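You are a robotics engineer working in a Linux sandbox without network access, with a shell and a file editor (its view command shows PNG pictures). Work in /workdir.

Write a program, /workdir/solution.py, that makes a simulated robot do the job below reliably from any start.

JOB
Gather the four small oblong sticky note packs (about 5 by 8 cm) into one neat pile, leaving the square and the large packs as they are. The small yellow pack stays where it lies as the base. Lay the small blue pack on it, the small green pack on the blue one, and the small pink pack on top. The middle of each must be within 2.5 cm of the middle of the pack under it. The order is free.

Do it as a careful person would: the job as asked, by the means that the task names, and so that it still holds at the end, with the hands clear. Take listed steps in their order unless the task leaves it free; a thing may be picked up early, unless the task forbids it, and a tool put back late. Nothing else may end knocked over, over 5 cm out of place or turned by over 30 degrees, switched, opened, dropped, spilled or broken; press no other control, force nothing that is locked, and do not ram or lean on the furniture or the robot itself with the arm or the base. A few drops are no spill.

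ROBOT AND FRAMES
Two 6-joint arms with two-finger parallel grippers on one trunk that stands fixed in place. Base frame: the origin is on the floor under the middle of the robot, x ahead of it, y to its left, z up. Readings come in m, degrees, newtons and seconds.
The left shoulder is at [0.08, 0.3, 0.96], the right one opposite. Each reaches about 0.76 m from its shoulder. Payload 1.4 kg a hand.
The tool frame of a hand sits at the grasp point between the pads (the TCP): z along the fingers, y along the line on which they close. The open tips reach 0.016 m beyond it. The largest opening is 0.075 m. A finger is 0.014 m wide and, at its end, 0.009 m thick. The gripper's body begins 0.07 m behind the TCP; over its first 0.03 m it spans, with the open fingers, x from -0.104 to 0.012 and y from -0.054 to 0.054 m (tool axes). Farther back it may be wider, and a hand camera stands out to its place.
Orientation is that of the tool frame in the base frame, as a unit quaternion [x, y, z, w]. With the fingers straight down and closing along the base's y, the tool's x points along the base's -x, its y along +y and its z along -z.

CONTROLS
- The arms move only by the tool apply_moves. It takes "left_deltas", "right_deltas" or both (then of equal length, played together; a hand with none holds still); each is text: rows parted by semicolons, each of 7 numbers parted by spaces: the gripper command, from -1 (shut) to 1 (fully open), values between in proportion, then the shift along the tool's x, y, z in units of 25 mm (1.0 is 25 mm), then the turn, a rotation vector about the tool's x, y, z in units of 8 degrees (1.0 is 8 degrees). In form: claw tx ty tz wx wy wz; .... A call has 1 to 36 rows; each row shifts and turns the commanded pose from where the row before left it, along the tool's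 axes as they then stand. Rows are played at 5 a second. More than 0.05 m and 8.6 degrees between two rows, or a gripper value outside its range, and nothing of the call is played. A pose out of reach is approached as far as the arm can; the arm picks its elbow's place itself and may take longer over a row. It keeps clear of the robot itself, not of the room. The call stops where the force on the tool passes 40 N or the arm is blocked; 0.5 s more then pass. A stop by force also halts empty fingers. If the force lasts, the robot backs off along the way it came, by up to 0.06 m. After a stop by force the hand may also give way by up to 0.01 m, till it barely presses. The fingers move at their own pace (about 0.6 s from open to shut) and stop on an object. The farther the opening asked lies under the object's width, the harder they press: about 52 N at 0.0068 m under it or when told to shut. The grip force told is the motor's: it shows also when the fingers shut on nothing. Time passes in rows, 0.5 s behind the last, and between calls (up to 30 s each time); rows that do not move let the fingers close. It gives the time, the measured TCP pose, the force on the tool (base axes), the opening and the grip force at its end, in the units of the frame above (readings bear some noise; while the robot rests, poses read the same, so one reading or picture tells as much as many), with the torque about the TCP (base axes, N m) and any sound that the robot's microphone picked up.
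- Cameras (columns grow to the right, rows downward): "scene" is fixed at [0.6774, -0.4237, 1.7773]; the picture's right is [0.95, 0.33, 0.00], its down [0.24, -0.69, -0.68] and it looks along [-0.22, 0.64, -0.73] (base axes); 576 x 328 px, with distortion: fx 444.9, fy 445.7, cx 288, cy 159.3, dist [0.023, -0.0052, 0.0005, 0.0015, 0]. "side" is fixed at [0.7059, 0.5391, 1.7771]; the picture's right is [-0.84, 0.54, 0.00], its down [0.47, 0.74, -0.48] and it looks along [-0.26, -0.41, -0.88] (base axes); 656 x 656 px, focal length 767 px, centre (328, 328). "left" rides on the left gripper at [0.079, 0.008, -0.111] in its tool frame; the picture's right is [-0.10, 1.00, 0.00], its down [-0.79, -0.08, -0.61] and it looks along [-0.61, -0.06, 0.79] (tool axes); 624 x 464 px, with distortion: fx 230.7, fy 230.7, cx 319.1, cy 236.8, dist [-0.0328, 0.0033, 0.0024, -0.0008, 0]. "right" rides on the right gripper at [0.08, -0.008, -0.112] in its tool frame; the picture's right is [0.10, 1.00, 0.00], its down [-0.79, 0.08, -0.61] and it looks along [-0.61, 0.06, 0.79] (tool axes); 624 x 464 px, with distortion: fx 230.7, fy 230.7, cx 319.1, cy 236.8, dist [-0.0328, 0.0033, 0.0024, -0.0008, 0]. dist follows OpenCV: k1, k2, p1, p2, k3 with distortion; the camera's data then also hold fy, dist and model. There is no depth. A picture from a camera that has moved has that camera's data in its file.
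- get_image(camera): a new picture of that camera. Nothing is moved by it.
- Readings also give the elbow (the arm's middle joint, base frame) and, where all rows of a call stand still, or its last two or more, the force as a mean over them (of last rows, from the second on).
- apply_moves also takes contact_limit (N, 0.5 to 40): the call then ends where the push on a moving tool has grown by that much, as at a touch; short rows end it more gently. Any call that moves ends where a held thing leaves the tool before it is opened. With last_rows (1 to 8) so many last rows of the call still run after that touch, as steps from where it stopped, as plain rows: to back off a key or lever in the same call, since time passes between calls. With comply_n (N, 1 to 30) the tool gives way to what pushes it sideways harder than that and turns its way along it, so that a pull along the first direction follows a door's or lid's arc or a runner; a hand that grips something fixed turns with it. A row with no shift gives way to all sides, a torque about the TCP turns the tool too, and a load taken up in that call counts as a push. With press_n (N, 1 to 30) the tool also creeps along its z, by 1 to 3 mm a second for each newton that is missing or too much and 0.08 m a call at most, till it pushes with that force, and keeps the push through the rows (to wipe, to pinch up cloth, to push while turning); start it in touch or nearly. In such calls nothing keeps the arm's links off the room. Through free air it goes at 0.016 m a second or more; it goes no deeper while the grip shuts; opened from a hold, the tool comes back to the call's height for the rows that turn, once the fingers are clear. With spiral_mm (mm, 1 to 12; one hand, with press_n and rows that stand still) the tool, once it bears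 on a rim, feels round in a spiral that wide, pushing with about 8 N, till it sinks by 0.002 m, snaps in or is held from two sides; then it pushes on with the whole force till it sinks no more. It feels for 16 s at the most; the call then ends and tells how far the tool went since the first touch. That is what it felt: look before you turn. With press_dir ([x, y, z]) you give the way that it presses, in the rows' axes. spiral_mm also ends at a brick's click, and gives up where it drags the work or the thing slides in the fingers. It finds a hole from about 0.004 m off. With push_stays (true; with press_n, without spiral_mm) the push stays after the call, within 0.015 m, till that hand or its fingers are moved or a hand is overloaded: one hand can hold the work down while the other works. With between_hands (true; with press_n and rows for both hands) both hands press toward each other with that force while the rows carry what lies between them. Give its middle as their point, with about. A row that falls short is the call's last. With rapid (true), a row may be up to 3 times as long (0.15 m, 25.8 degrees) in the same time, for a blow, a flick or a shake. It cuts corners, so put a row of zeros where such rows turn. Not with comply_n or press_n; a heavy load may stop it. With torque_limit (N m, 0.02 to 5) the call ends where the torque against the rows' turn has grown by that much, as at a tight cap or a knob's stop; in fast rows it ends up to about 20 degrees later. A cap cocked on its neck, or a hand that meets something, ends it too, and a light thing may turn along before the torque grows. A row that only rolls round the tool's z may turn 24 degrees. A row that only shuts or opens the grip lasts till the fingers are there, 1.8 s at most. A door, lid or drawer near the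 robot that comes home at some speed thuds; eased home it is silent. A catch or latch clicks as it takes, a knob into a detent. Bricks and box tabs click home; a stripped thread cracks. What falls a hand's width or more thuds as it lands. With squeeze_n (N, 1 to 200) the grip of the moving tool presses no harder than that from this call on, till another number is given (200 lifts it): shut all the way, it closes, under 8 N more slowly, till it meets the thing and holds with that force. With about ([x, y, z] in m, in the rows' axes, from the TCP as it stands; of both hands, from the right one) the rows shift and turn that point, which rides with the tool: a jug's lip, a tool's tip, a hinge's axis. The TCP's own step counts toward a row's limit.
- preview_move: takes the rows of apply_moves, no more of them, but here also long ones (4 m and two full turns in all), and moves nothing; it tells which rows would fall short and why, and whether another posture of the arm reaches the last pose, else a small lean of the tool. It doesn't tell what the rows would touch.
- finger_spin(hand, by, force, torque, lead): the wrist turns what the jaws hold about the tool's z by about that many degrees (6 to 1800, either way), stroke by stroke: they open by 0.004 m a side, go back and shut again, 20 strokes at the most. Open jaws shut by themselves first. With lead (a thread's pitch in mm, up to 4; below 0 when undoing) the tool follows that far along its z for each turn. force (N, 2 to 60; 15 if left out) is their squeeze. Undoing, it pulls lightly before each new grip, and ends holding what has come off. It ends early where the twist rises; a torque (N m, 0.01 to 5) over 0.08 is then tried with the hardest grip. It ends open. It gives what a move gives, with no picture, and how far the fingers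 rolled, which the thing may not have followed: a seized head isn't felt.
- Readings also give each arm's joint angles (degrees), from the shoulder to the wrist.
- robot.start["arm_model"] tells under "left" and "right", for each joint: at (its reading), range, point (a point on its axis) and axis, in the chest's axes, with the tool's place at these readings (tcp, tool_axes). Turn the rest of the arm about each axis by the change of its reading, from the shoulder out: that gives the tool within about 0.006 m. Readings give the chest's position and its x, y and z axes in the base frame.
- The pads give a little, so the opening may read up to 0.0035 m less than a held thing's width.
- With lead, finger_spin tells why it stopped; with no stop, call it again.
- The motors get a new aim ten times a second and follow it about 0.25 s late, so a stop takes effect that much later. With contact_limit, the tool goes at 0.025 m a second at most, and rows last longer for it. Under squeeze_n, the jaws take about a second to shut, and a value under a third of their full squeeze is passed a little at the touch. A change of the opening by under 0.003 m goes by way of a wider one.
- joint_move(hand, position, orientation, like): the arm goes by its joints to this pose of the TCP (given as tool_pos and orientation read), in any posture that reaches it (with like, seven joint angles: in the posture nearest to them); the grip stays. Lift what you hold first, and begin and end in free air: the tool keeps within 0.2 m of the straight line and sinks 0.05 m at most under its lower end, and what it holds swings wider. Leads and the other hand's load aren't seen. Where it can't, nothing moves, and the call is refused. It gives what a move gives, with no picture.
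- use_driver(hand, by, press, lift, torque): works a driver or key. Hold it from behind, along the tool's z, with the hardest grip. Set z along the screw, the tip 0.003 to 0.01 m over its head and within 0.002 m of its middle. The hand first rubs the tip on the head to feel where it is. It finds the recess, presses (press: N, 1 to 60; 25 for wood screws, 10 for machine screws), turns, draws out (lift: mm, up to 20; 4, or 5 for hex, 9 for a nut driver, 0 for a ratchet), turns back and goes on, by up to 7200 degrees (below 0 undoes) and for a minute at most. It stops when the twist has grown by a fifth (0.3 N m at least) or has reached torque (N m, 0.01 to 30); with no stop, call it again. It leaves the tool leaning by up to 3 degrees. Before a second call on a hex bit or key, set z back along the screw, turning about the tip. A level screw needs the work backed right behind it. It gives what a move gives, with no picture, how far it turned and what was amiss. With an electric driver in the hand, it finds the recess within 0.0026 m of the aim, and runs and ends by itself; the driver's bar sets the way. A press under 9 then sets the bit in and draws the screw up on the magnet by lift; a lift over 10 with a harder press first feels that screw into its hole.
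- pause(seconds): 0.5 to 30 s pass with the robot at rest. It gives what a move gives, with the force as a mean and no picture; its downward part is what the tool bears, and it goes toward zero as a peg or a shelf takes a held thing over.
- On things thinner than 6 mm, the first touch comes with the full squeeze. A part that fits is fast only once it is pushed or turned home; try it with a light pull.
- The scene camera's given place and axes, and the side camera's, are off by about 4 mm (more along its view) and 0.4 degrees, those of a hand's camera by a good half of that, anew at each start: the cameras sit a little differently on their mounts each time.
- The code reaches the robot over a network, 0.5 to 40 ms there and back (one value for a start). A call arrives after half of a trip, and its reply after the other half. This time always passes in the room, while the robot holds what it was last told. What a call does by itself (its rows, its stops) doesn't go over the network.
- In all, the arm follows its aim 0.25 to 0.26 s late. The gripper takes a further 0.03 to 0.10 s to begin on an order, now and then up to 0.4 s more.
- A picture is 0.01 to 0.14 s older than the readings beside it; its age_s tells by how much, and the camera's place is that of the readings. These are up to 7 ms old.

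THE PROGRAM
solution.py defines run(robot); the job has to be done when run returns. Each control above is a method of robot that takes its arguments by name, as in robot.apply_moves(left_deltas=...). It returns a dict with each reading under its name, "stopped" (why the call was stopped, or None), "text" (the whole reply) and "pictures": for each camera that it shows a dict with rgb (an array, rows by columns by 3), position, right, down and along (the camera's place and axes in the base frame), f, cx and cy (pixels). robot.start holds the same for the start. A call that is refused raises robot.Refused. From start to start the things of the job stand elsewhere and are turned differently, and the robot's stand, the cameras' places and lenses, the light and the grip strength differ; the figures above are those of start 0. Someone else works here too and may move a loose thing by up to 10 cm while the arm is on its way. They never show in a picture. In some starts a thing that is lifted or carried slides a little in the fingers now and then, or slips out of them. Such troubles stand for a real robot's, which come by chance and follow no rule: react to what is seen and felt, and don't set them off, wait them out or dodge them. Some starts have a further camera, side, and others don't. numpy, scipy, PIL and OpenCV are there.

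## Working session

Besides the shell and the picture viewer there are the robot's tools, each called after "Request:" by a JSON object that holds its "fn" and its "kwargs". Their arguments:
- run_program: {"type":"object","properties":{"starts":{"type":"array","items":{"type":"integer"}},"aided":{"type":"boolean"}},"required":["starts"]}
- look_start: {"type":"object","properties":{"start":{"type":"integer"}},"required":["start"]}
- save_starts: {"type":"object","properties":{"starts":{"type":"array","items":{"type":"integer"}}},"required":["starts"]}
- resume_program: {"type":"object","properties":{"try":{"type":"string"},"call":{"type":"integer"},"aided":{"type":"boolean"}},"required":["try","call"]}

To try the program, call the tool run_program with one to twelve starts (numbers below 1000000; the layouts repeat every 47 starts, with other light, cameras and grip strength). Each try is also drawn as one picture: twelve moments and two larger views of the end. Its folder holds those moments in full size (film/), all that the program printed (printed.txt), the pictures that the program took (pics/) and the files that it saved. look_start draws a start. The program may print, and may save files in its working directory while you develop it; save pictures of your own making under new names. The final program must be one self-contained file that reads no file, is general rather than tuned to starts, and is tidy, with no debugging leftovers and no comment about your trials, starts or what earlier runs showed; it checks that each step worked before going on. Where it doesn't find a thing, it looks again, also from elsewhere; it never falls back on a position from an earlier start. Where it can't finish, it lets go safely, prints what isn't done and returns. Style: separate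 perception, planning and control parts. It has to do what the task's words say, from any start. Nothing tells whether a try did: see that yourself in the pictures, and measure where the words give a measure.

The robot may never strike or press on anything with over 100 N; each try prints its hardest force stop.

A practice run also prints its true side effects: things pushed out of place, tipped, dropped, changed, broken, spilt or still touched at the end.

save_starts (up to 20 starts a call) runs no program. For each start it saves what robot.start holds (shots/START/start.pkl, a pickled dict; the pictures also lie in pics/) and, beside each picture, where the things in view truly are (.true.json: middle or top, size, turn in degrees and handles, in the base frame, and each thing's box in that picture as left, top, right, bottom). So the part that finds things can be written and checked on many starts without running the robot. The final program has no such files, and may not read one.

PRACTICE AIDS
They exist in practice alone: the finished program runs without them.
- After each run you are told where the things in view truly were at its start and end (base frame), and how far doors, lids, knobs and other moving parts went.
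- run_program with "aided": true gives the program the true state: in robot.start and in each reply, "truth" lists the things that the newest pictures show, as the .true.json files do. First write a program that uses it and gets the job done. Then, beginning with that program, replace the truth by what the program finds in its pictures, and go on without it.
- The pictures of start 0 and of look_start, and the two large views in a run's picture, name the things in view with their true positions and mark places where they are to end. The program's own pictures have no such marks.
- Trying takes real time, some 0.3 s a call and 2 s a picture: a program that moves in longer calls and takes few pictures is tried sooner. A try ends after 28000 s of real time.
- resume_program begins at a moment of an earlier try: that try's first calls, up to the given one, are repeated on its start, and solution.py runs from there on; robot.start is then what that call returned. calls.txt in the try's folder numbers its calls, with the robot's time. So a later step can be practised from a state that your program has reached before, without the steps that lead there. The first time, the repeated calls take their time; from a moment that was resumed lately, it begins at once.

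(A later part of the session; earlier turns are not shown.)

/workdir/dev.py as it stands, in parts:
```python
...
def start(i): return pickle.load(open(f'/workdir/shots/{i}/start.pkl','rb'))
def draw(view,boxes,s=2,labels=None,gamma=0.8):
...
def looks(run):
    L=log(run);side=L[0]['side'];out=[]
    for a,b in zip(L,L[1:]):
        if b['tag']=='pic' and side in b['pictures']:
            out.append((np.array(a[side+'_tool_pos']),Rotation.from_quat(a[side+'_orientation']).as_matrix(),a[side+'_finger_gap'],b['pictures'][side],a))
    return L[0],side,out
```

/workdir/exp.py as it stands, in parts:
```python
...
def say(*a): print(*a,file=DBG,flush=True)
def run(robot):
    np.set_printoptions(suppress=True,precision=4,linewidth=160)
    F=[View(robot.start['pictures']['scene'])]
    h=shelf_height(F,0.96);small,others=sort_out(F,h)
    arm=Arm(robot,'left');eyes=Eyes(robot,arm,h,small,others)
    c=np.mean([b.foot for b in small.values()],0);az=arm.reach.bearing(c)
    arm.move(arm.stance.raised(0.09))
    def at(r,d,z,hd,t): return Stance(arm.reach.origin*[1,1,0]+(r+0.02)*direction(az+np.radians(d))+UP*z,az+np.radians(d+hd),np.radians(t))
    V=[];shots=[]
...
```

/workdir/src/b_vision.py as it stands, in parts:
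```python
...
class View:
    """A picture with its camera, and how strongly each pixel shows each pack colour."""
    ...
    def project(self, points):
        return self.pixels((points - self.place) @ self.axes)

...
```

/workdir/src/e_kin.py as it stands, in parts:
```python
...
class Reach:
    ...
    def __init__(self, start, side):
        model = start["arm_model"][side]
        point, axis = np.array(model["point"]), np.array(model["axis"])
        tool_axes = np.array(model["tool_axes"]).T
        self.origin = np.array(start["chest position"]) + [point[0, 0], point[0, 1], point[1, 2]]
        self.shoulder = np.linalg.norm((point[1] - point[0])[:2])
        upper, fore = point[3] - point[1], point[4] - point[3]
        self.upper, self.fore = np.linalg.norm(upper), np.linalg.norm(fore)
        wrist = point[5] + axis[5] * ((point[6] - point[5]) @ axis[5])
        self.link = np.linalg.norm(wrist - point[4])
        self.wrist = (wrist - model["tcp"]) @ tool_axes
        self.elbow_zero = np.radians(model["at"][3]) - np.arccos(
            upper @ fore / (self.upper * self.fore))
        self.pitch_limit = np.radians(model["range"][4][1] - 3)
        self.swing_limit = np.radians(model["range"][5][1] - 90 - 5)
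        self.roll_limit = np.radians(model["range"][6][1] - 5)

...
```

Request:
{"fn": "run_program", "kwargs": {"starts": [1], "aided": true}}

```text
start 1: the program crashed; ended at 17 s after 9 calls; force stops 0; side effects: none; picture: runs/008_start1/film.png
truly, at the start (base frame, m): small sticky note pack middle [0.652, 0.181, 0.925], turned -96.0 degrees; small sticky note pack middle [0.687, 0.336, 0.925], turned 72.0 degrees; small sticky note pack middle [0.579, -0.01, 0.925], turned -179.0 degrees; small sticky note pack middle [0.594, 0.335, 0.925], turned -90.0 degrees; bottle cap middle [0.595, 0.315, 0.826], turned -87.0 degrees; bottle cap middle [0.595, 0.251, 0.826], turned -91.0 degrees; bottle cap middle [0.595, 0.188, 0.826], turned -89.0 degrees; face mask pouch middle [0.636, -0.238, 1.003], turned -94.0 degrees; rice wine bottle middle [0.595, 0.315, 0.731], turned -87.0 degrees; face mask pouch middle [0.643, -0.346, 1.001], turned -98.0 degrees; rice wine bottle middle [0.595, 0.251, 0.731], turned -91.0 degrees; bottle cap middle [0.595, 0.124, 0.826], turned -94.0 degrees; bottle cap middle [0.647, 0.208, 0.826], turned -90.0 degrees; rice wine bottle middle [0.595, 0.188, 0.731], turned -89.0 degrees; bottle cap middle [0.647, 0.143, 0.826], turned -86.0 degrees; extra large sticky note pack middle [0.635, 0.486, 0.925], turned -73.0 degrees
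truly, at the end (base frame, m): small sticky note pack middle [0.652, 0.181, 0.925], turned -96.0 degrees; small sticky note pack middle [0.687, 0.336, 0.925], turned 72.0 degrees; small sticky note pack middle [0.579, -0.01, 0.925], turned -179.0 degrees; small sticky note pack middle [0.594, 0.335, 0.925], turned -90.0 degrees; large sticky note pack middle [0.788, 0.222, 0.925], turned -85.0 degrees; large sticky note pack middle [0.793, 0.229, 0.935], turned -90.0 degrees; bottle cap middle [0.647, 0.208, 0.826], turned -90.0 degrees; large sticky note pack middle [0.794, 0.089, 0.936], turned -94.0 degrees; large sticky note pack middle [0.786, 0.088, 0.925], turned -93.0 degrees; bottle cap middle [0.647, 0.143, 0.826], turned -86.0 degrees; bottle cap middle [0.595, 0.188, 0.826], turned -89.0 degrees; large sticky note pack middle [0.787, 0.344, 0.925], turned -84.0 degrees; bottle cap middle [0.595, 0.251, 0.826], turned -91.0 degrees; bottle cap middle [0.595, 0.124, 0.826], turned -94.0 degrees; bottle cap middle [0.647, 0.079, 0.826], turned -90.0 degrees; bottle cap middle [0.595, 0.061, 0.826], turned -85.0 degrees
Traceback (most recent call last):
  File "solution.py", line 796, in run
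    push('blue',(28,-42),90,54)
    ~~~~^^^^^^^^^^^^^^^^^^^^^^^
  File "solution.py", line 778, in push
    arm.opening=0;arm.move(s0.raised(0.035));look(c);s0,s1=geo();say(tr())
                                             ~~~~^^^
  File "solution.py", line 766, in look
    SN.append(copy.deepcopy((v,eyes.boxes)));pickle.dump(SN,open('sn.pkl','wb'))
                                             ~~~~~~~~~~~^^^^^^^^^^^^^^^^^^^^^^^^
_pickle.PicklingError: Can't pickle <class '<run_path>.View'>: import of module '<run_path>' failed
```

```bash
cd /workdir; d=$(ls -dt runs/*|head -1); echo $d; cut -c1-200 $d/dbg.txt | sed 's/, 0.925\]/]/g; s/(\[0.687, 0.336\], 72.0, 0), //'
```

```text
runs/008_start1
mount [-0.0036  0.0006  0.0021]
h 0.9227949509426698 {'yellow': (array([0.6833, 0.3365, 0.9228]), np.float64(72.19234955518863)), 'blue': (array([0.6542, 0.1787, 0.9228]), np.float64(84.46932000341319)), 'green': (array([ 0.5776, -0
--- push blue (28, -42) 90 54 48.00000000000001
blue [0.6523 0.1773 0.9228] 84.81670225648006 (0.8484848484848485, 1.0)
```

```bash
cd /workdir; python - <<'E'
s=open('exp.py').read()
s=s.replace("def run(robot):","""import sys,types
_m=sys.modules['dev']=types.ModuleType('dev')
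for _k,_c in list(globals().items()):
    if isinstance(_c,type) and _c.__module__==__name__: _c.__module__='dev';setattr(_m,_k,_c)
def run(robot):""",1)
open('exp.py','w').write(s)
E
cat src/*.py exp.py > solution.py
```

```text
(no output)
```

Request:
{"fn": "run_program", "kwargs": {"starts": [1], "aided": true}}

```text
start 1: the program ran to its end; ended at 72 s after 58 calls; force stops 0; side effects: none; picture: runs/009_start1/film.png
truly, at the start (base frame, m): small sticky note pack middle [0.652, 0.181, 0.925], turned -96.0 degrees; small sticky note pack middle [0.687, 0.336, 0.925], turned 72.0 degrees; small sticky note pack middle [0.579, -0.01, 0.925], turned -179.0 degrees; small sticky note pack middle [0.594, 0.335, 0.925], turned -90.0 degrees; bottle cap middle [0.595, 0.315, 0.826], turned -87.0 degrees; bottle cap middle [0.595, 0.251, 0.826], turned -91.0 degrees; bottle cap middle [0.595, 0.188, 0.826], turned -89.0 degrees; face mask pouch middle [0.636, -0.238, 1.003], turned -94.0 degrees; rice wine bottle middle [0.595, 0.315, 0.731], turned -87.0 degrees; face mask pouch middle [0.643, -0.346, 1.001], turned -98.0 degrees; rice wine bottle middle [0.595, 0.251, 0.731], turned -91.0 degrees; bottle cap middle [0.595, 0.124, 0.826], turned -94.0 degrees; bottle cap middle [0.647, 0.208, 0.826], turned -90.0 degrees; rice wine bottle middle [0.595, 0.188, 0.731], turned -89.0 degrees; bottle cap middle [0.647, 0.143, 0.826], turned -86.0 degrees; extra large sticky note pack middle [0.635, 0.486, 0.925], turned -73.0 degrees
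truly, at the end (base frame, m): small sticky note pack middle [0.621, 0.167, 0.925], turned -43.0 degrees; small sticky note pack middle [0.687, 0.336, 0.925], turned 72.0 degrees; small sticky note pack middle [0.579, -0.043, 0.925], turned -179.0 degrees; small sticky note pack middle [0.6, 0.342, 0.925], turned -112.0 degrees; square sticky note pack middle [0.685, -0.031, 0.925], turned -93.0 degrees; bottle cap middle [0.595, -0.003, 0.826], turned -90.0 degrees; bottle cap middle [0.595, -0.066, 0.826], turned -86.0 degrees; bottle cap middle [0.595, 0.061, 0.826], turned -85.0 degrees; bottle cap middle [0.647, 0.014, 0.826], turned -86.0 degrees; bottle cap middle [0.647, -0.05, 0.826], turned -93.0 degrees; bottle cap middle [0.647, 0.079, 0.826], turned -90.0 degrees; bottle cap middle [0.595, 0.124, 0.826], turned -94.0 degrees; large sticky note pack middle [0.789, -0.035, 0.935], turned -94.0 degrees; bottle cap middle [0.647, 0.143, 0.826], turned -86.0 degrees; large sticky note pack middle [0.782, -0.031, 0.925], turned -94.0 degrees; face mask pouch middle [0.636, -0.238, 1.003], turned -94.0 degrees
```

```bash
cd /workdir; d=$(ls -dt runs/*|head -1); echo $d; cut -c1-200 $d/dbg.txt | sed 's/, 0.925\]/]/g; s/(\[0.687, 0.336\], 72.0, 0), //'
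```

```text
runs/009_start1
mount [-0.0036  0.0006  0.0021]
h 0.9231655896686027 {'yellow': (array([0.6836, 0.3356, 0.9232]), np.float64(72.03202892324134)), 'blue': (array([0.6541, 0.1779, 0.9232]), np.float64(84.42921279059996)), 'green': (array([ 0.5769, -0
--- push blue (28, -42) 90 54 48.00000000000001
blue [0.6554 0.1767 0.9232] 86.35600525826456 (0.7424242424242424, 1.0)
look [ 3.5 -0.3 -2.5] [-1.5  3.4 -1.1]
seen tip [701.1 201.4  35.8] hd -11.7 tilt 46.1 roll -0.3 F [-15.5, 2.0, -4.2] gap 0.0001 None slack 0.003
[([0.652, 0.181], -96.0, 0), ([0.579, -0.01], -179.0, 0), ([0.594, 0.335], -90.0, 0)]
hover tip [697.2 202.3  18.1] hd -11.9 tilt 45.8 roll 0.1 F [4.0, -0.6, -0.1] gap 0.0001 None slack 0.013
down tip [699.7 202.    1.3] hd -11.9 tilt 46.1 roll 0.0 F [6.5, 0.1, 0.7] gap 0.0001 None slack 0.018
push tip [683.6 203.3   0.9] hd -11.7 tilt 46.7 roll 0.1 F [9.2, -0.7, 1.1] gap 0.0001 None slack 0.036
[([0.64, 0.178], -85.0, 0), ([0.579, -0.01], -179.0, 0), ([0.594, 0.335], -90.0, 0)]
push tip [666.4 205.4   0.4] hd -11.7 tilt 46.7 roll 0.1 F [7.4, -0.7, 0.3] gap 0.0001 None slack 0.052
[([0.628, 0.174], -74.0, 0), ([0.579, -0.01], -179.0, 0), ([0.594, 0.335], -90.0, 0)]
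push tip [647.5 207.6   0.2] hd -11.6 tilt 46.4 roll 0.2 F [8.5, -0.9, 0.7] gap 0.0001 None slack 0.068
[([0.618, 0.17], -61.0, 0), ([0.579, -0.01], -179.0, 0), ([0.594, 0.335], -90.0, 0)]
up tip [645. 208.  35.] hd -11.7 tilt 46.1 roll 0.1 F [1.4, 0.8, -3.8] gap 0.0001 None slack 0.055
blue [0.6207 0.1641 0.9232] 120.12966901963827 (0.7777777777777778, 1.0)
look [-0.2  0.9 -2.3] [-1.4  2.6 -0.7]
seen tip [641.5 209.2  35.3] hd -11.2 tilt 46.7 roll 0.4 F [1.4, 0.8, -3.8] gap 0.0001 None slack 0.055
[([0.617, 0.17], -60.0, 0), ([0.579, -0.01], -179.0, 0), ([0.594, 0.335], -90.0, 0)]
--- grasp blue 15 0.046218744091238884
blue [0.6186 0.1672 0.9232] 120.65191231889814 (1.0, 1.0)
look [-1.3  1.3  0.2] [-1.3  2.  -0.7]
seen tip [620.5 164.4  53.7] hd -44.1 tilt 45.5 roll 1.2 F [-13.6, 0.9, -4.5] gap 0.0742 None slack 0.027
[([0.617, 0.17], -60.0, 0), ([0.579, -0.01], -179.0, 0), ([0.594, 0.335], -90.0, 0)] [0.6186 0.1672 0.9232]
hover tip [618.6 166.1  17.5] hd -44.6 tilt 44.1 roll -0.1 F [-2.7, 0.6, 0.2] gap 0.0742 None slack 0.039
down tip [618.9 167.5  -0.6] hd -44.3 tilt 44.0 roll 0.0 F [5.2, -1.0, 2.6] gap 0.0742 None slack 0.047
[([0.617, 0.17], -60.0, 0), ([0.579, -0.01], -179.0, 0), ([0.594, 0.335], -90.0, 0)]
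shut tip [619.1 168.2  -0.7] hd -44.4 tilt 43.9 roll 0.1 F [-3.7, 0.6, -0.6] gap 0.0528 None slack 0.046
[([0.62, 0.167], -43.0, 0), ([0.579, -0.01], -179.0, 0), ([0.594, 0.335], -90.0, 0)] 51.0
up tip [617.  168.6  23.8] hd -44.5 tilt 43.4 roll -0.3 F [-6.1, -0.9, -1.2] gap 0.0528 None slack 0.036
[([0.619, 0.167, 0.95], -43.0, 1), ([0.579, -0.01], -179.0, 0), ([0.594, 0.335], -90.0, 0)]
down tip [618.9 167.8   0.8] hd -44.2 tilt 43.6 roll -0.2 F [3.6, 0.4, 1.7] gap 0.0528 None slack 0.045
[([0.62, 0.167, 0.926], -43.0, 1), ([0.579, -0.01], -179.0, 0), ([0.594, 0.335], -90.0, 0)]
open tip [619.9 167.3   0.1] hd -44.2 tilt 43.9 roll -0.1 F [2.9, -1.0, 1.3] gap 0.0748 None slack 0.045
up tip [619.8 168.1  36.3] hd -44.1 tilt 44.2 roll 0.2 F [9.4, -1.1, 1.4] gap 0.0748 None slack 0.031
blue [0.6195 0.1671 0.9232] 136.854487806061 (0.828125, 1.0)
look [-1.4  1.6 -1. ] [-1.4  2.5 -1. ]
seen tip [619.5 168.4  35. ] hd -44.5 tilt 43.9 roll -0.2 F [9.4, -1.1, 1.4] gap 0.0748 None slack 0.032
[([0.621, 0.167], -43.0, 0), ([0.579, -0.01], -179.0, 0), ([0.594, 0.335], -90.0, 0)]
--- grasp pink 22 0.004632409424188189
pink [0.5958 0.3343 0.9232] 89.76866984671115 (0.8688524590163934, 1.0)
look [-3.2 -1.4 -5.4] [-3.   1.8 -0.7]
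seen tip [595.7 321.9  35.6] hd 65.2 tilt 40.7 roll -1.8 F [-7.7, 0.8, -2.2] gap 0.0748 None slack -0.010
[([0.621, 0.167], -43.0, 0), ([0.579, -0.01], -179.0, 0), ([0.594, 0.335], -90.0, 0)] [0.5958 0.3343 0.9232]
hover tip [596.4 333.9  18.8] hd 68.1 tilt 42.2 roll -0.3 F [1.6, 0.0, 0.6] gap 0.0748 None slack -0.004
down tip [595.6 335.8  -2.2] hd 67.6 tilt 42.3 roll 0.3 F [2.7, -1.6, 3.4] gap 0.0748 None slack 0.007
[([0.621, 0.167], -43.0, 0), ([0.579, -0.01], -179.0, 0), ([0.594, 0.335], -90.0, 0)]
shut tip [594.6 336.3  -1.4] hd 67.6 tilt 42.4 roll 0.4 F [-0.1, -0.1, 0.8] gap 0.0524 None slack 0.008
[([0.621, 0.167], -43.0, 0), ([0.579, -0.01], -179.0, 0), ([0.597, 0.342], -112.0, 0)] 51.3
up tip [593.4 336.1  23.1] hd 67.5 tilt 42.4 roll 0.4 F [-3.0, -0.2, -0.6] gap 0.0524 None slack -0.001
[([0.621, 0.167], -43.0, 0), ([0.579, -0.01], -179.0, 0), ([0.595, 0.342, 0.949], -112.0, 0)]
down tip [597.3 336.1  -1.1] hd 67.6 tilt 42.4 roll 0.2 F [13.3, -3.8, 3.4] gap 0.0524 None slack 0.005
[([0.621, 0.167], -43.0, 0), ([0.579, -0.01], -179.0, 0), ([0.6, 0.342], -112.0, 0)]
open tip [597.2 335.7  -1.5] hd 67.6 tilt 42.4 roll 0.4 F [0.4, -0.1, -0.2] gap 0.0743 None slack 0.005
up tip [594.5 334.7  22. ] hd 67.9 tilt 42.0 roll 0.0 F [0.2, -1.1, 1.5] gap 0.0743 None slack -0.004
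pink [0.5991 0.3368 0.9232] 67.30792266241247 (0.796875, 1.0)
look [-4.1 -0.9 -3.7] [-3.3  0.5 -0.6]
seen tip [593.9 335.1  23.6] hd 68.0 tilt 42.3 roll -1.3 F [0.2, -1.1, 1.5] gap 0.0743 None slack -0.009
[([0.621, 0.167], -43.0, 0), ([0.579, -0.01], -179.0, 0), ([0.6, 0.342], -112.0, 0)]
--- push green (-10, 42) -90 36 41.0
green [ 0.5758 -0.0165  0.9232] 1.8454815649750105 (0.9166666666666666, 1.0)
look [-2.6  3.7 -1.1] [-1.   2.9 -0.6]
seen tip [567.7  35.8  43.9] hd -30.7 tilt 38.7 roll 0.4 F [-11.2, 4.9, -3.5] gap 0.0 None slack 0.025
[([0.621, 0.167], -43.0, 0), ([0.579, -0.01], -179.0, 0), ([0.6, 0.342], -112.0, 0)]
hover tip [563.9  25.7  17.4] hd -31.7 tilt 37.6 roll -0.0 F [-7.9, 3.8, -0.7] gap 0.0 None slack 0.030
down tip [568.   22.5   1.8] hd -31.6 tilt 39.1 roll -0.0 F [5.5, -3.0, 6.3] gap 0.0 None slack 0.039
push tip [567.4  16.6   1.6] hd -31.0 tilt 38.8 roll 0.3 F [-6.4, 5.3, -0.4] gap 0.0 None slack 0.036
[([0.621, 0.167], -43.0, 0), ([0.579, -0.019], -179.0, 0), ([0.6, 0.342], -112.0, 0)]
push tip [568.7   5.7   1.7] hd -30.8 tilt 38.9 roll 0.6 F [-7.7, 5.7, 0.5] gap 0.0 None slack 0.030
[([0.621, 0.167], -43.0, 0), ([0.579, -0.029], -179.0, 0), ([0.6, 0.342], -112.0, 0)]
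push tip [569.1  -5.3   1.8] hd -30.6 tilt 38.9 roll 0.8 F [-9.1, 6.5, -1.3] gap 0.0 None slack 0.024
[([0.621, 0.167], -43.0, 0), ([0.579, -0.04], -179.0, 0), ([0.6, 0.342], -112.0, 0)]
up tip [567.5 -10.6  38.4] hd -31.3 tilt 38.7 roll 0.2 F [0.7, 0.2, 0.6] gap 0.0 None slack 0.007
green [ 0.5786 -0.0462  0.9232] 1.1328230571078115 (0.9811320754716981, 0.8688524590163934)
look [ 2.1  6.  -3.3] [-0.9  3.1 -1.1]
seen tip [572.2  -8.3  36.2] hd -31.7 tilt 38.5 roll 0.3 F [0.7, 0.2, 0.6] gap 0.0 None slack 0.007
[([0.621, 0.167], -43.0, 0), ([0.579, -0.043], -179.0, 0), ([0.6, 0.342], -112.0, 0)]
```

```bash
cd /workdir; ls runs/009_start1/film runs/009_start1/pics | head -60; python - <<'E'
import cv2,glob
for f in sorted(glob.glob('runs/009_start1/film/*')): print(f,cv2.imread(f).shape)
E
```

```text
runs/009_start1/film:
00_0s.png
01_6s.png
02_18s.png
03_24s.png
04_29s.png
05_35s.png
06_45s.png
07_51s.png
08_57s.png
09_63s.png
10_68s.png
11_72s.png

runs/009_start1/pics:
000_left.json
000_left.png
000_right.json
000_right.png
000_scene.json
000_scene.png
000_side.json
000_side.png
004_left.json
004_left.png
006_left.json
006_left.png
008_left.json
008_left.png
011_left.json
011_left.png
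016_left.json
016_left.png
019_left.json
019_left.png
021_left.json
021_left.png
023_left.json
023_left.png
026_left.json
026_left.png
033_left.json
033_left.png
038_left.json
038_left.png
041_left.json
041_left.png
049_left.json
049_left.png
054_left.json
054_left.png
057_left.json
057_left.png
063_left.json
063_left.png
065_left.json
065_left.png
067_left.json
067_left.png
069_left.json
runs/009_start1/film/00_0s.png (400, 640, 3)
runs/009_start1/film/01_6s.png (400, 640, 3)
runs/009_start1/film/02_18s.png (400, 640, 3)
runs/009_start1/film/03_24s.png (400, 640, 3)
runs/009_start1/film/04_29s.png (400, 640, 3)
runs/009_start1/film/05_35s.png (400, 640, 3)
runs/009_start1/film/06_45s.png (400, 640, 3)
runs/009_start1/film/07_51s.png (400, 640, 3)
runs/009_start1/film/08_57s.png (400, 640, 3)
runs/009_start1/film/09_63s.png (400, 640, 3)
runs/009_start1/film/10_68s.png (400, 640, 3)
runs/009_start1/film/11_72s.png (400, 640, 3)
```

View /workdir/runs/009_start1/film.png

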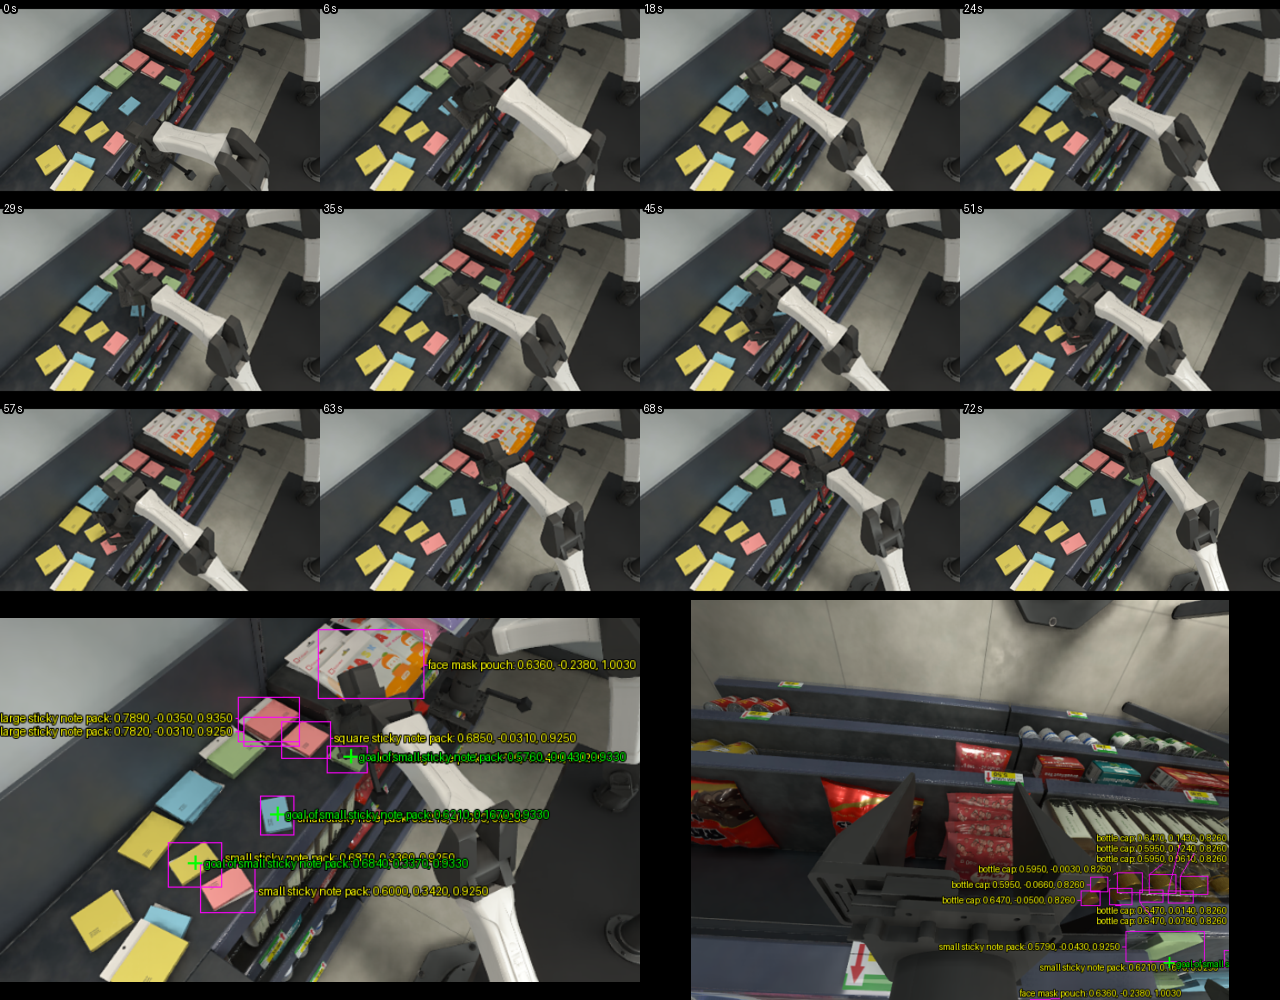

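```bash
cd /workdir; python - <<'E'
from dev import *
ims=[]
for i,cam in ((0,'side'),(0,'scene'),(1,'side'),(5,'scene')):
    s=start(i)
    if cam not in s['pictures']: continue
    v=View(s['pictures'][cam])
    for side in ('right','left'):
        c=np.array(s['pictures'][side]['position']);px=v.project(c)
        if not(30<px[0]<v.rgb.shape[1]-30 and 5<px[1]<v.rgb.shape[0]-5): continue
        im=(np.clip(v.rgb,0,1)**0.55*255).astype(np.uint8)[...,::-1]
        d=(c-v.place)@v.axes[:,2];sc=3.0*d/v.focal[0]*1000/1.2
        M=np.array([[sc,0,200-px[0]*sc],[0,sc,200-px[1]*sc]]);im=cv2.warpAffine(im,M,(400,400),flags=cv2.INTER_CUBIC)
        cv2.circle(im,(200,200),2,(0,0,255),-1);cv2.circle(im,(200,200),50,(0,255,0),1);cv2.putText(im,f'{i} {cam} {side} r=20mm',(5,15),0,0.5,(0,255,255),1);ims.append(im)
print(len(ims))
while len(ims)%3: ims.append(ims[0]*0)
cv2.imwrite('m.png',np.vstack([np.hstack(ims[k:k+3]) for k in range(0,len(ims),3)]))
E
```

```text
6
```

View /workdir/m.png

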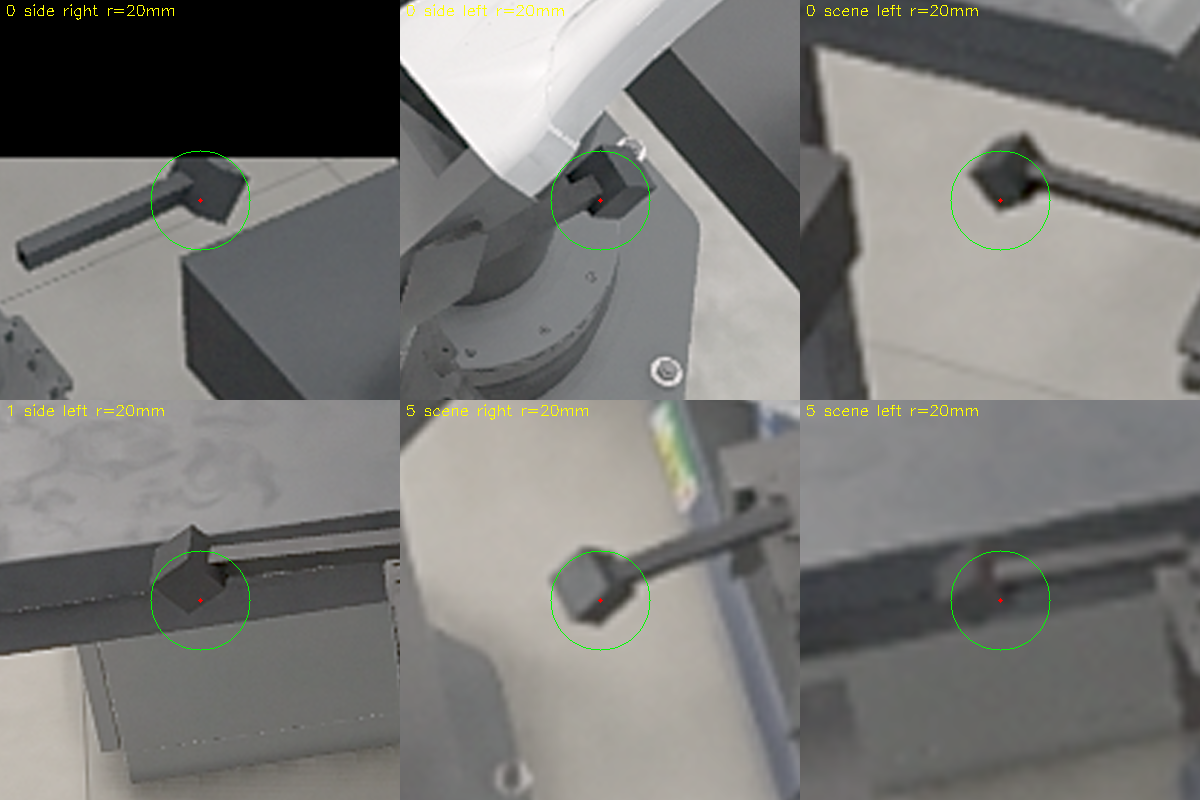

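```bash
cd /workdir; python - <<'E'
from dev import *
SN=pickle.load(open('runs/009_start1/sn.pkl','rb'))
ims=[draw(v,B,2)[::-1,::-1][380:,150:1100] for v,B in (SN[0],SN[3],SN[4])]
im=cv2.imread('runs/009_start1/pics/033_left.png');ims.append(cv2.resize(im,None,fx=2,fy=2,interpolation=cv2.INTER_CUBIC)[::-1,::-1][380:,150:1100])
cv2.imwrite('m.png',np.vstack([np.hstack(ims[:2]),np.hstack(ims[2:])]))
E
```

```text
(no output)
```

View /workdir/m.png

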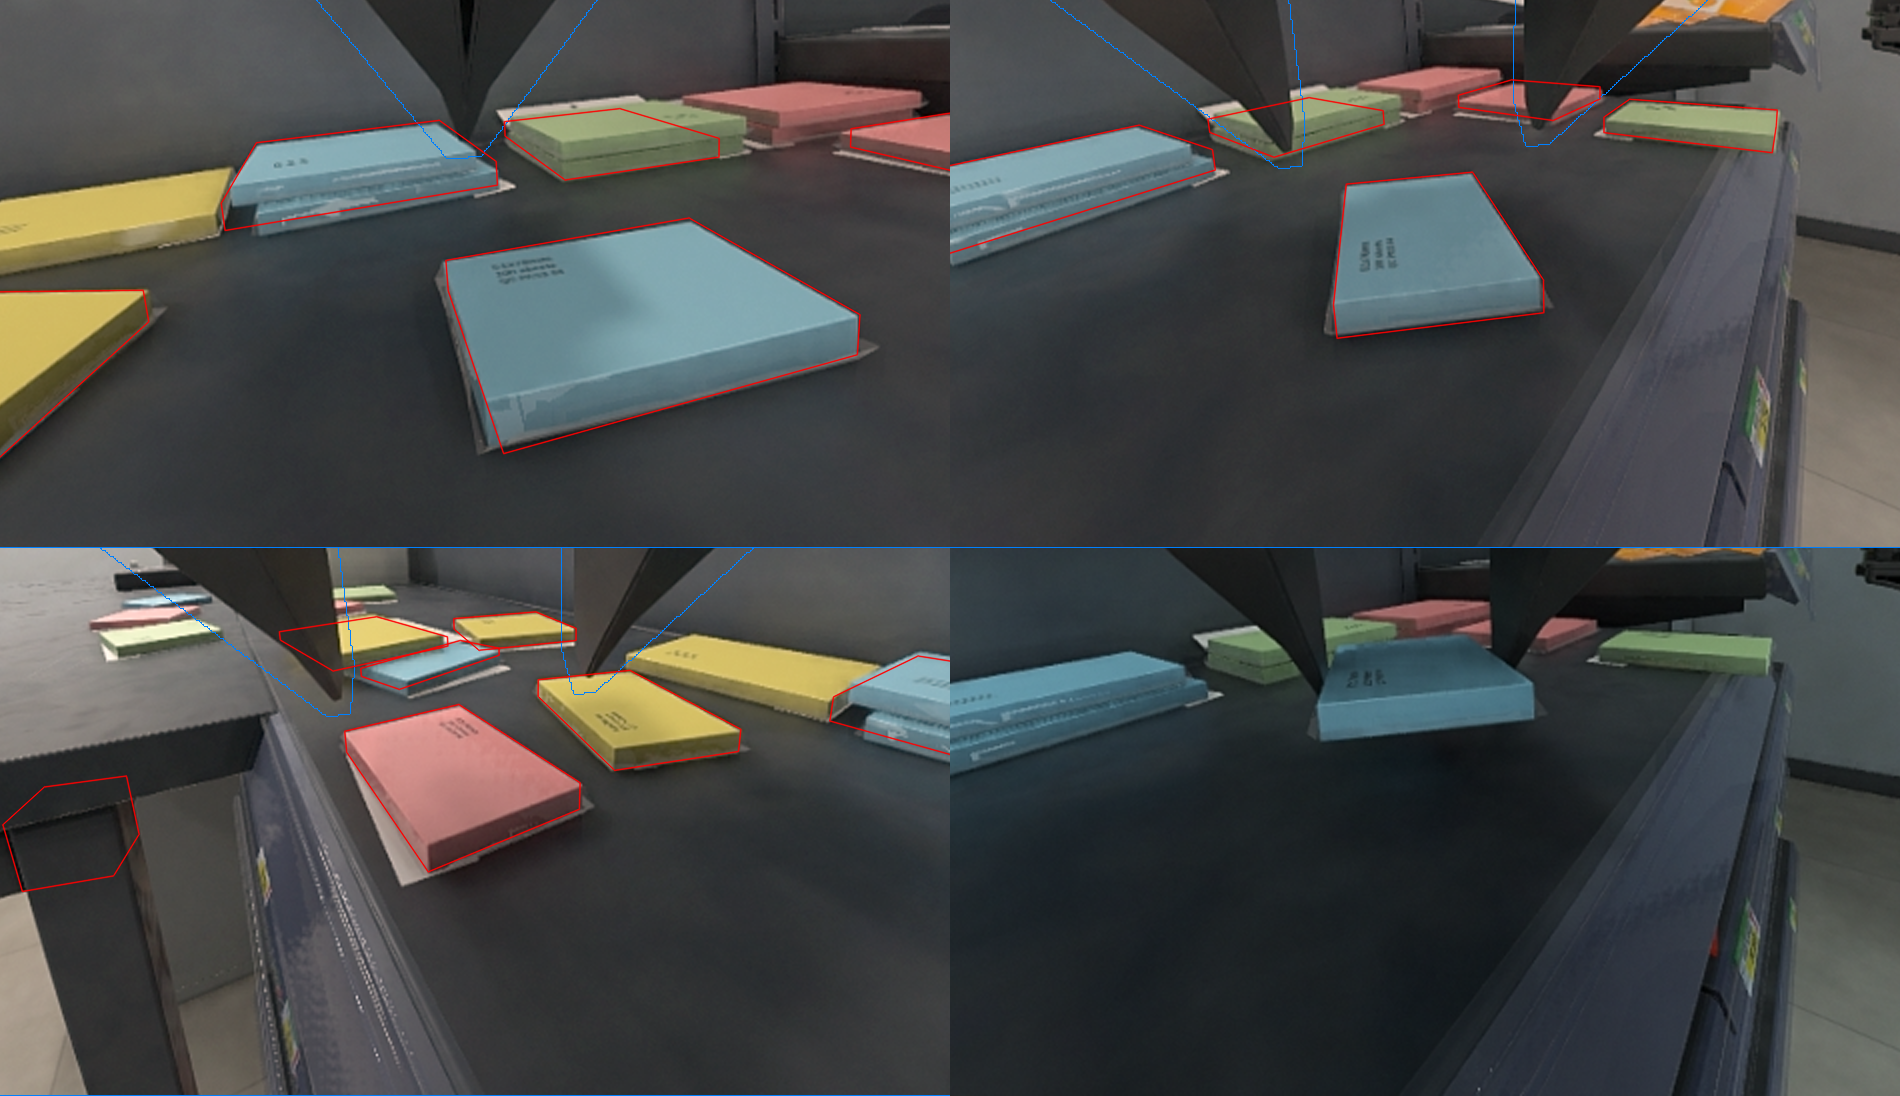

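```bash
cd /workdir; mkdir -p old; cp -r src old/src1; cp exp.py old/exp3.py; cat t1.py | head -40; cat t5.py | head -40; python - <<'E'
from dev import *
for i in (0,27):
    T=json.load(open(f'/workdir/shots/{i}/pics/000_scene.true.json'))['things']
    print([(t['name'][:11],t['centre'],t['yaw']) for t in T if 'sticky' in t['name']]);s=start(i);print(s['left_tool_pos'],s['right_tool_pos'],list(s['pictures']))
print([ (i,round(start(i)['left_tool_pos'][0],2),round(start(i)['left_tool_pos'][2],3)) for i in range(47)])
E
```

```text
from dev import *
res={}
for i in range(50):
    s=start(i);T=truth(i)
    for cam in('scene','side'):
        v=View(s['pictures'][cam]);t0=time.time();line=''
        for c in COLOURS:
            G=patches(v,c,0.9205)
            for g in G: fit([v],[g],(),[(g,freedom(.01,0,0,.3,.01))],(4,3,2))
            near=[g for g in G if np.linalg.norm(g.foot[:2]-T[c]['centre'][:2])<0.025]
            if not near: line+=' %s MISSING'%c;continue
            g=max(near,key=lambda g:clearness(v,g));q=clearness(v,g)
            if q>0.8: res.setdefault((cam,c),[]).append([*g.size[:2]*1000,*(g.foot[:2]-T[c]['centre'][:2])*1000,np.degrees(fold(g.yaw-np.radians(T[c]['yaw'])))])
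            else: line+=' %s q%.2f %s'%(c,q,(g.size[:2]*1000).round())
        if line: print(i,cam,line,'%.1fs'%(time.time()-t0))
for k,v in res.items(): print(k,len(v),np.mean(v,0).round(1),np.std(v,0).round(1))
from dev import *
np.set_printoptions(suppress=True,linewidth=150)
ims=[]
for run in sys.argv[1:]:
    s,side,LK=looks(run);T=smalls(s['truth']);t0=time.time()
    F=[View(s['pictures']['scene'])]
    h=shelf_height(F,0.96);small,others=sort_out(F,h)
    V=[View(l[3]) for l in LK];PS=[Pose(l[0],l[1]) for l in LK]
    me=mount_error([(V[k],PS[k],LK[k][2]) for k in range(3)])
    print(run,'h',round(h,3),list(small),len(others),'mount',(me*1000).round(1),(mount_error([(V[k],PS[k],LK[k][2]) for k in range(3,6)])*1000).round(1),time.time()-t0)
    for v,p,l in zip(V,PS,LK): v.place=v.place+p.axes@me;mask_fingers(v,p,l[2])
    R0=[Pose(v.place,v.axes) for v in V]
    B=list(small.values())+others
    align(V[0],B,0.03,np.radians(3),5000)
    fit([V[0]],list(small.values()),[(V[0],HAND_CAMERA_ERROR*3)],[(b,freedom(0.003,yaw=0.03)) for b in small.values()],(10,8,6,4,3,2),others)
    small,others=sort_out([V[0]],h);B=list(small.values())+others
    print(list(small),[(b.colour,(b.size*1000).round().tolist()) for b in others],time.time()-t0)
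    for v in V[1:]:
        align(v,B,0.02,np.radians(3),3000)
        fit([v],B,[(v,HAND_CAMERA_ERROR*3)],(),(8,6,4,3,2))
    fit(V,B,[(v,HAND_CAMERA_ERROR) for v in V],[(b,freedom(0.005,yaw=0.05)) for b in small.values()]+[(b,freedom(0.01,0.005,0,0.1,0.01,0.008)) for b in others],(6,4,3,3,2,2))
    print([(b.colour,(b.size*1000).round().tolist(),round(float(b.foot[2]-h)*1000)) for b in others],time.time()-t0)
    # rigid 2d alignment to truth
    A=np.array([small[c].foot[:2] for c in small]);Bt=np.array([T[c]['centre'][:2] for c in small])
    a=A-A.mean(0);b=Bt-Bt.mean(0);ang=np.arctan2((a[:,0]*b[:,1]-a[:,1]*b[:,0]).sum(),(a*b).sum());Rz=rotation(UP*ang)
    tr=np.r_[Bt.mean(0),0.9205]-Rz@np.r_[A.mean(0),h]
    print('resid',((a@Rz[:2,:2].T-b)*1000).round(1).tolist(),'yaw',[round(float(np.degrees(fold(small[c].yaw+ang-np.radians(T[c]['yaw'])))),1) for c in small])
    for v,r,p,l in zip(V,R0,PS,LK):
        dR=Rz@v.axes@r.axes.T;tcp=Rz@v.place+tr+dR@(p.place-r.place)
        rv=np.degrees(Rotation.from_matrix(dR).as_rotvec())
        print('  dp',((tcp-p.place)*1000).round(1),'dr',rv.round(1),'tool',((tcp-p.place)@p.axes*1000).round(1),(rv@p.axes).round(1),np.round(l[4][side+'_joint angles']))
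    ims=[draw(V[k],B,1) for k in range(9)]
cv2.imwrite('m.png',np.vstack([np.hstack([i[:300] for i in ims[k:k+3]]) for k in range(0,9,3)]))
[('small stick', [0.531, 0.244, 0.925], 0.0), ('small stick', [0.642, 0.382, 0.925], -82.0), ('small stick', [0.546, 0.113, 0.925], -79.0), ('small stick', [0.544, 0.385, 0.925], -90.0)]
[0.3976, 0.2992, 0.8852] [0.3068, -0.3002, 0.8844] ['scene', 'right', 'left', 'side']
[('small stick', [0.522, -0.256, 0.925], 80.0), ('small stick', [0.689, -0.219, 0.925], -127.0), ('small stick', [0.488, -0.364, 0.925], -36.0), ('small stick', [0.608, -0.142, 0.925], 83.0), ('square stic', [0.427, -0.471, 0.925], -138.0)]
[0.2369, 0.4632, 1.0345] [0.2988, -0.2453, 0.8842] ['scene', 'right', 'left', 'side']
[(0, 0.4, 0.885), (1, 0.4, 0.885), (2, 0.4, 0.886), (3, 0.4, 0.886), (4, 0.4, 0.885), (5, 0.31, 0.885), (6, 0.4, 0.886), (7, 0.31, 0.885), (8, 0.4, 0.885), (9, 0.4, 0.885), (10, 0.31, 0.885), (11, 0.3, 0.892), (12, 0.4, 0.886), (13, 0.39, 0.889), (14, 0.39, 0.888), (15, 0.39, 0.891), (16, 0.4, 0.885), (17, 0.39, 0.89), (18, 0.3, 0.89), (19, 0.31, 0.885), (20, 0.31, 0.885), (21, 0.31, 0.885), (22, 0.4, 0.885), (23, 0.31, 0.885), (24, 0.4, 0.886), (25, 0.31, 0.885), (26, 0.4, 0.886), (27, 0.24, 1.034), (28, 0.31, 0.888), (29, 0.4, 0.885), (30, 0.4, 0.886), (31, 0.3, 0.89), (32, 0.4, 0.885), (33, 0.31, 0.885), (34, 0.31, 0.885), (35, 0.31, 0.885), (36, 0.4, 0.884), (37, 0.4, 0.886), (38, 0.4, 0.885), (39, 0.4, 0.885), (40, 0.31, 0.885), (41, 0.31, 0.885), (42, 0.4, 0.885), (43, 0.31, 0.884), (44, 0.4, 0.885), (45, 0.4, 0.885), (46, 0.4, 0.884)]
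```

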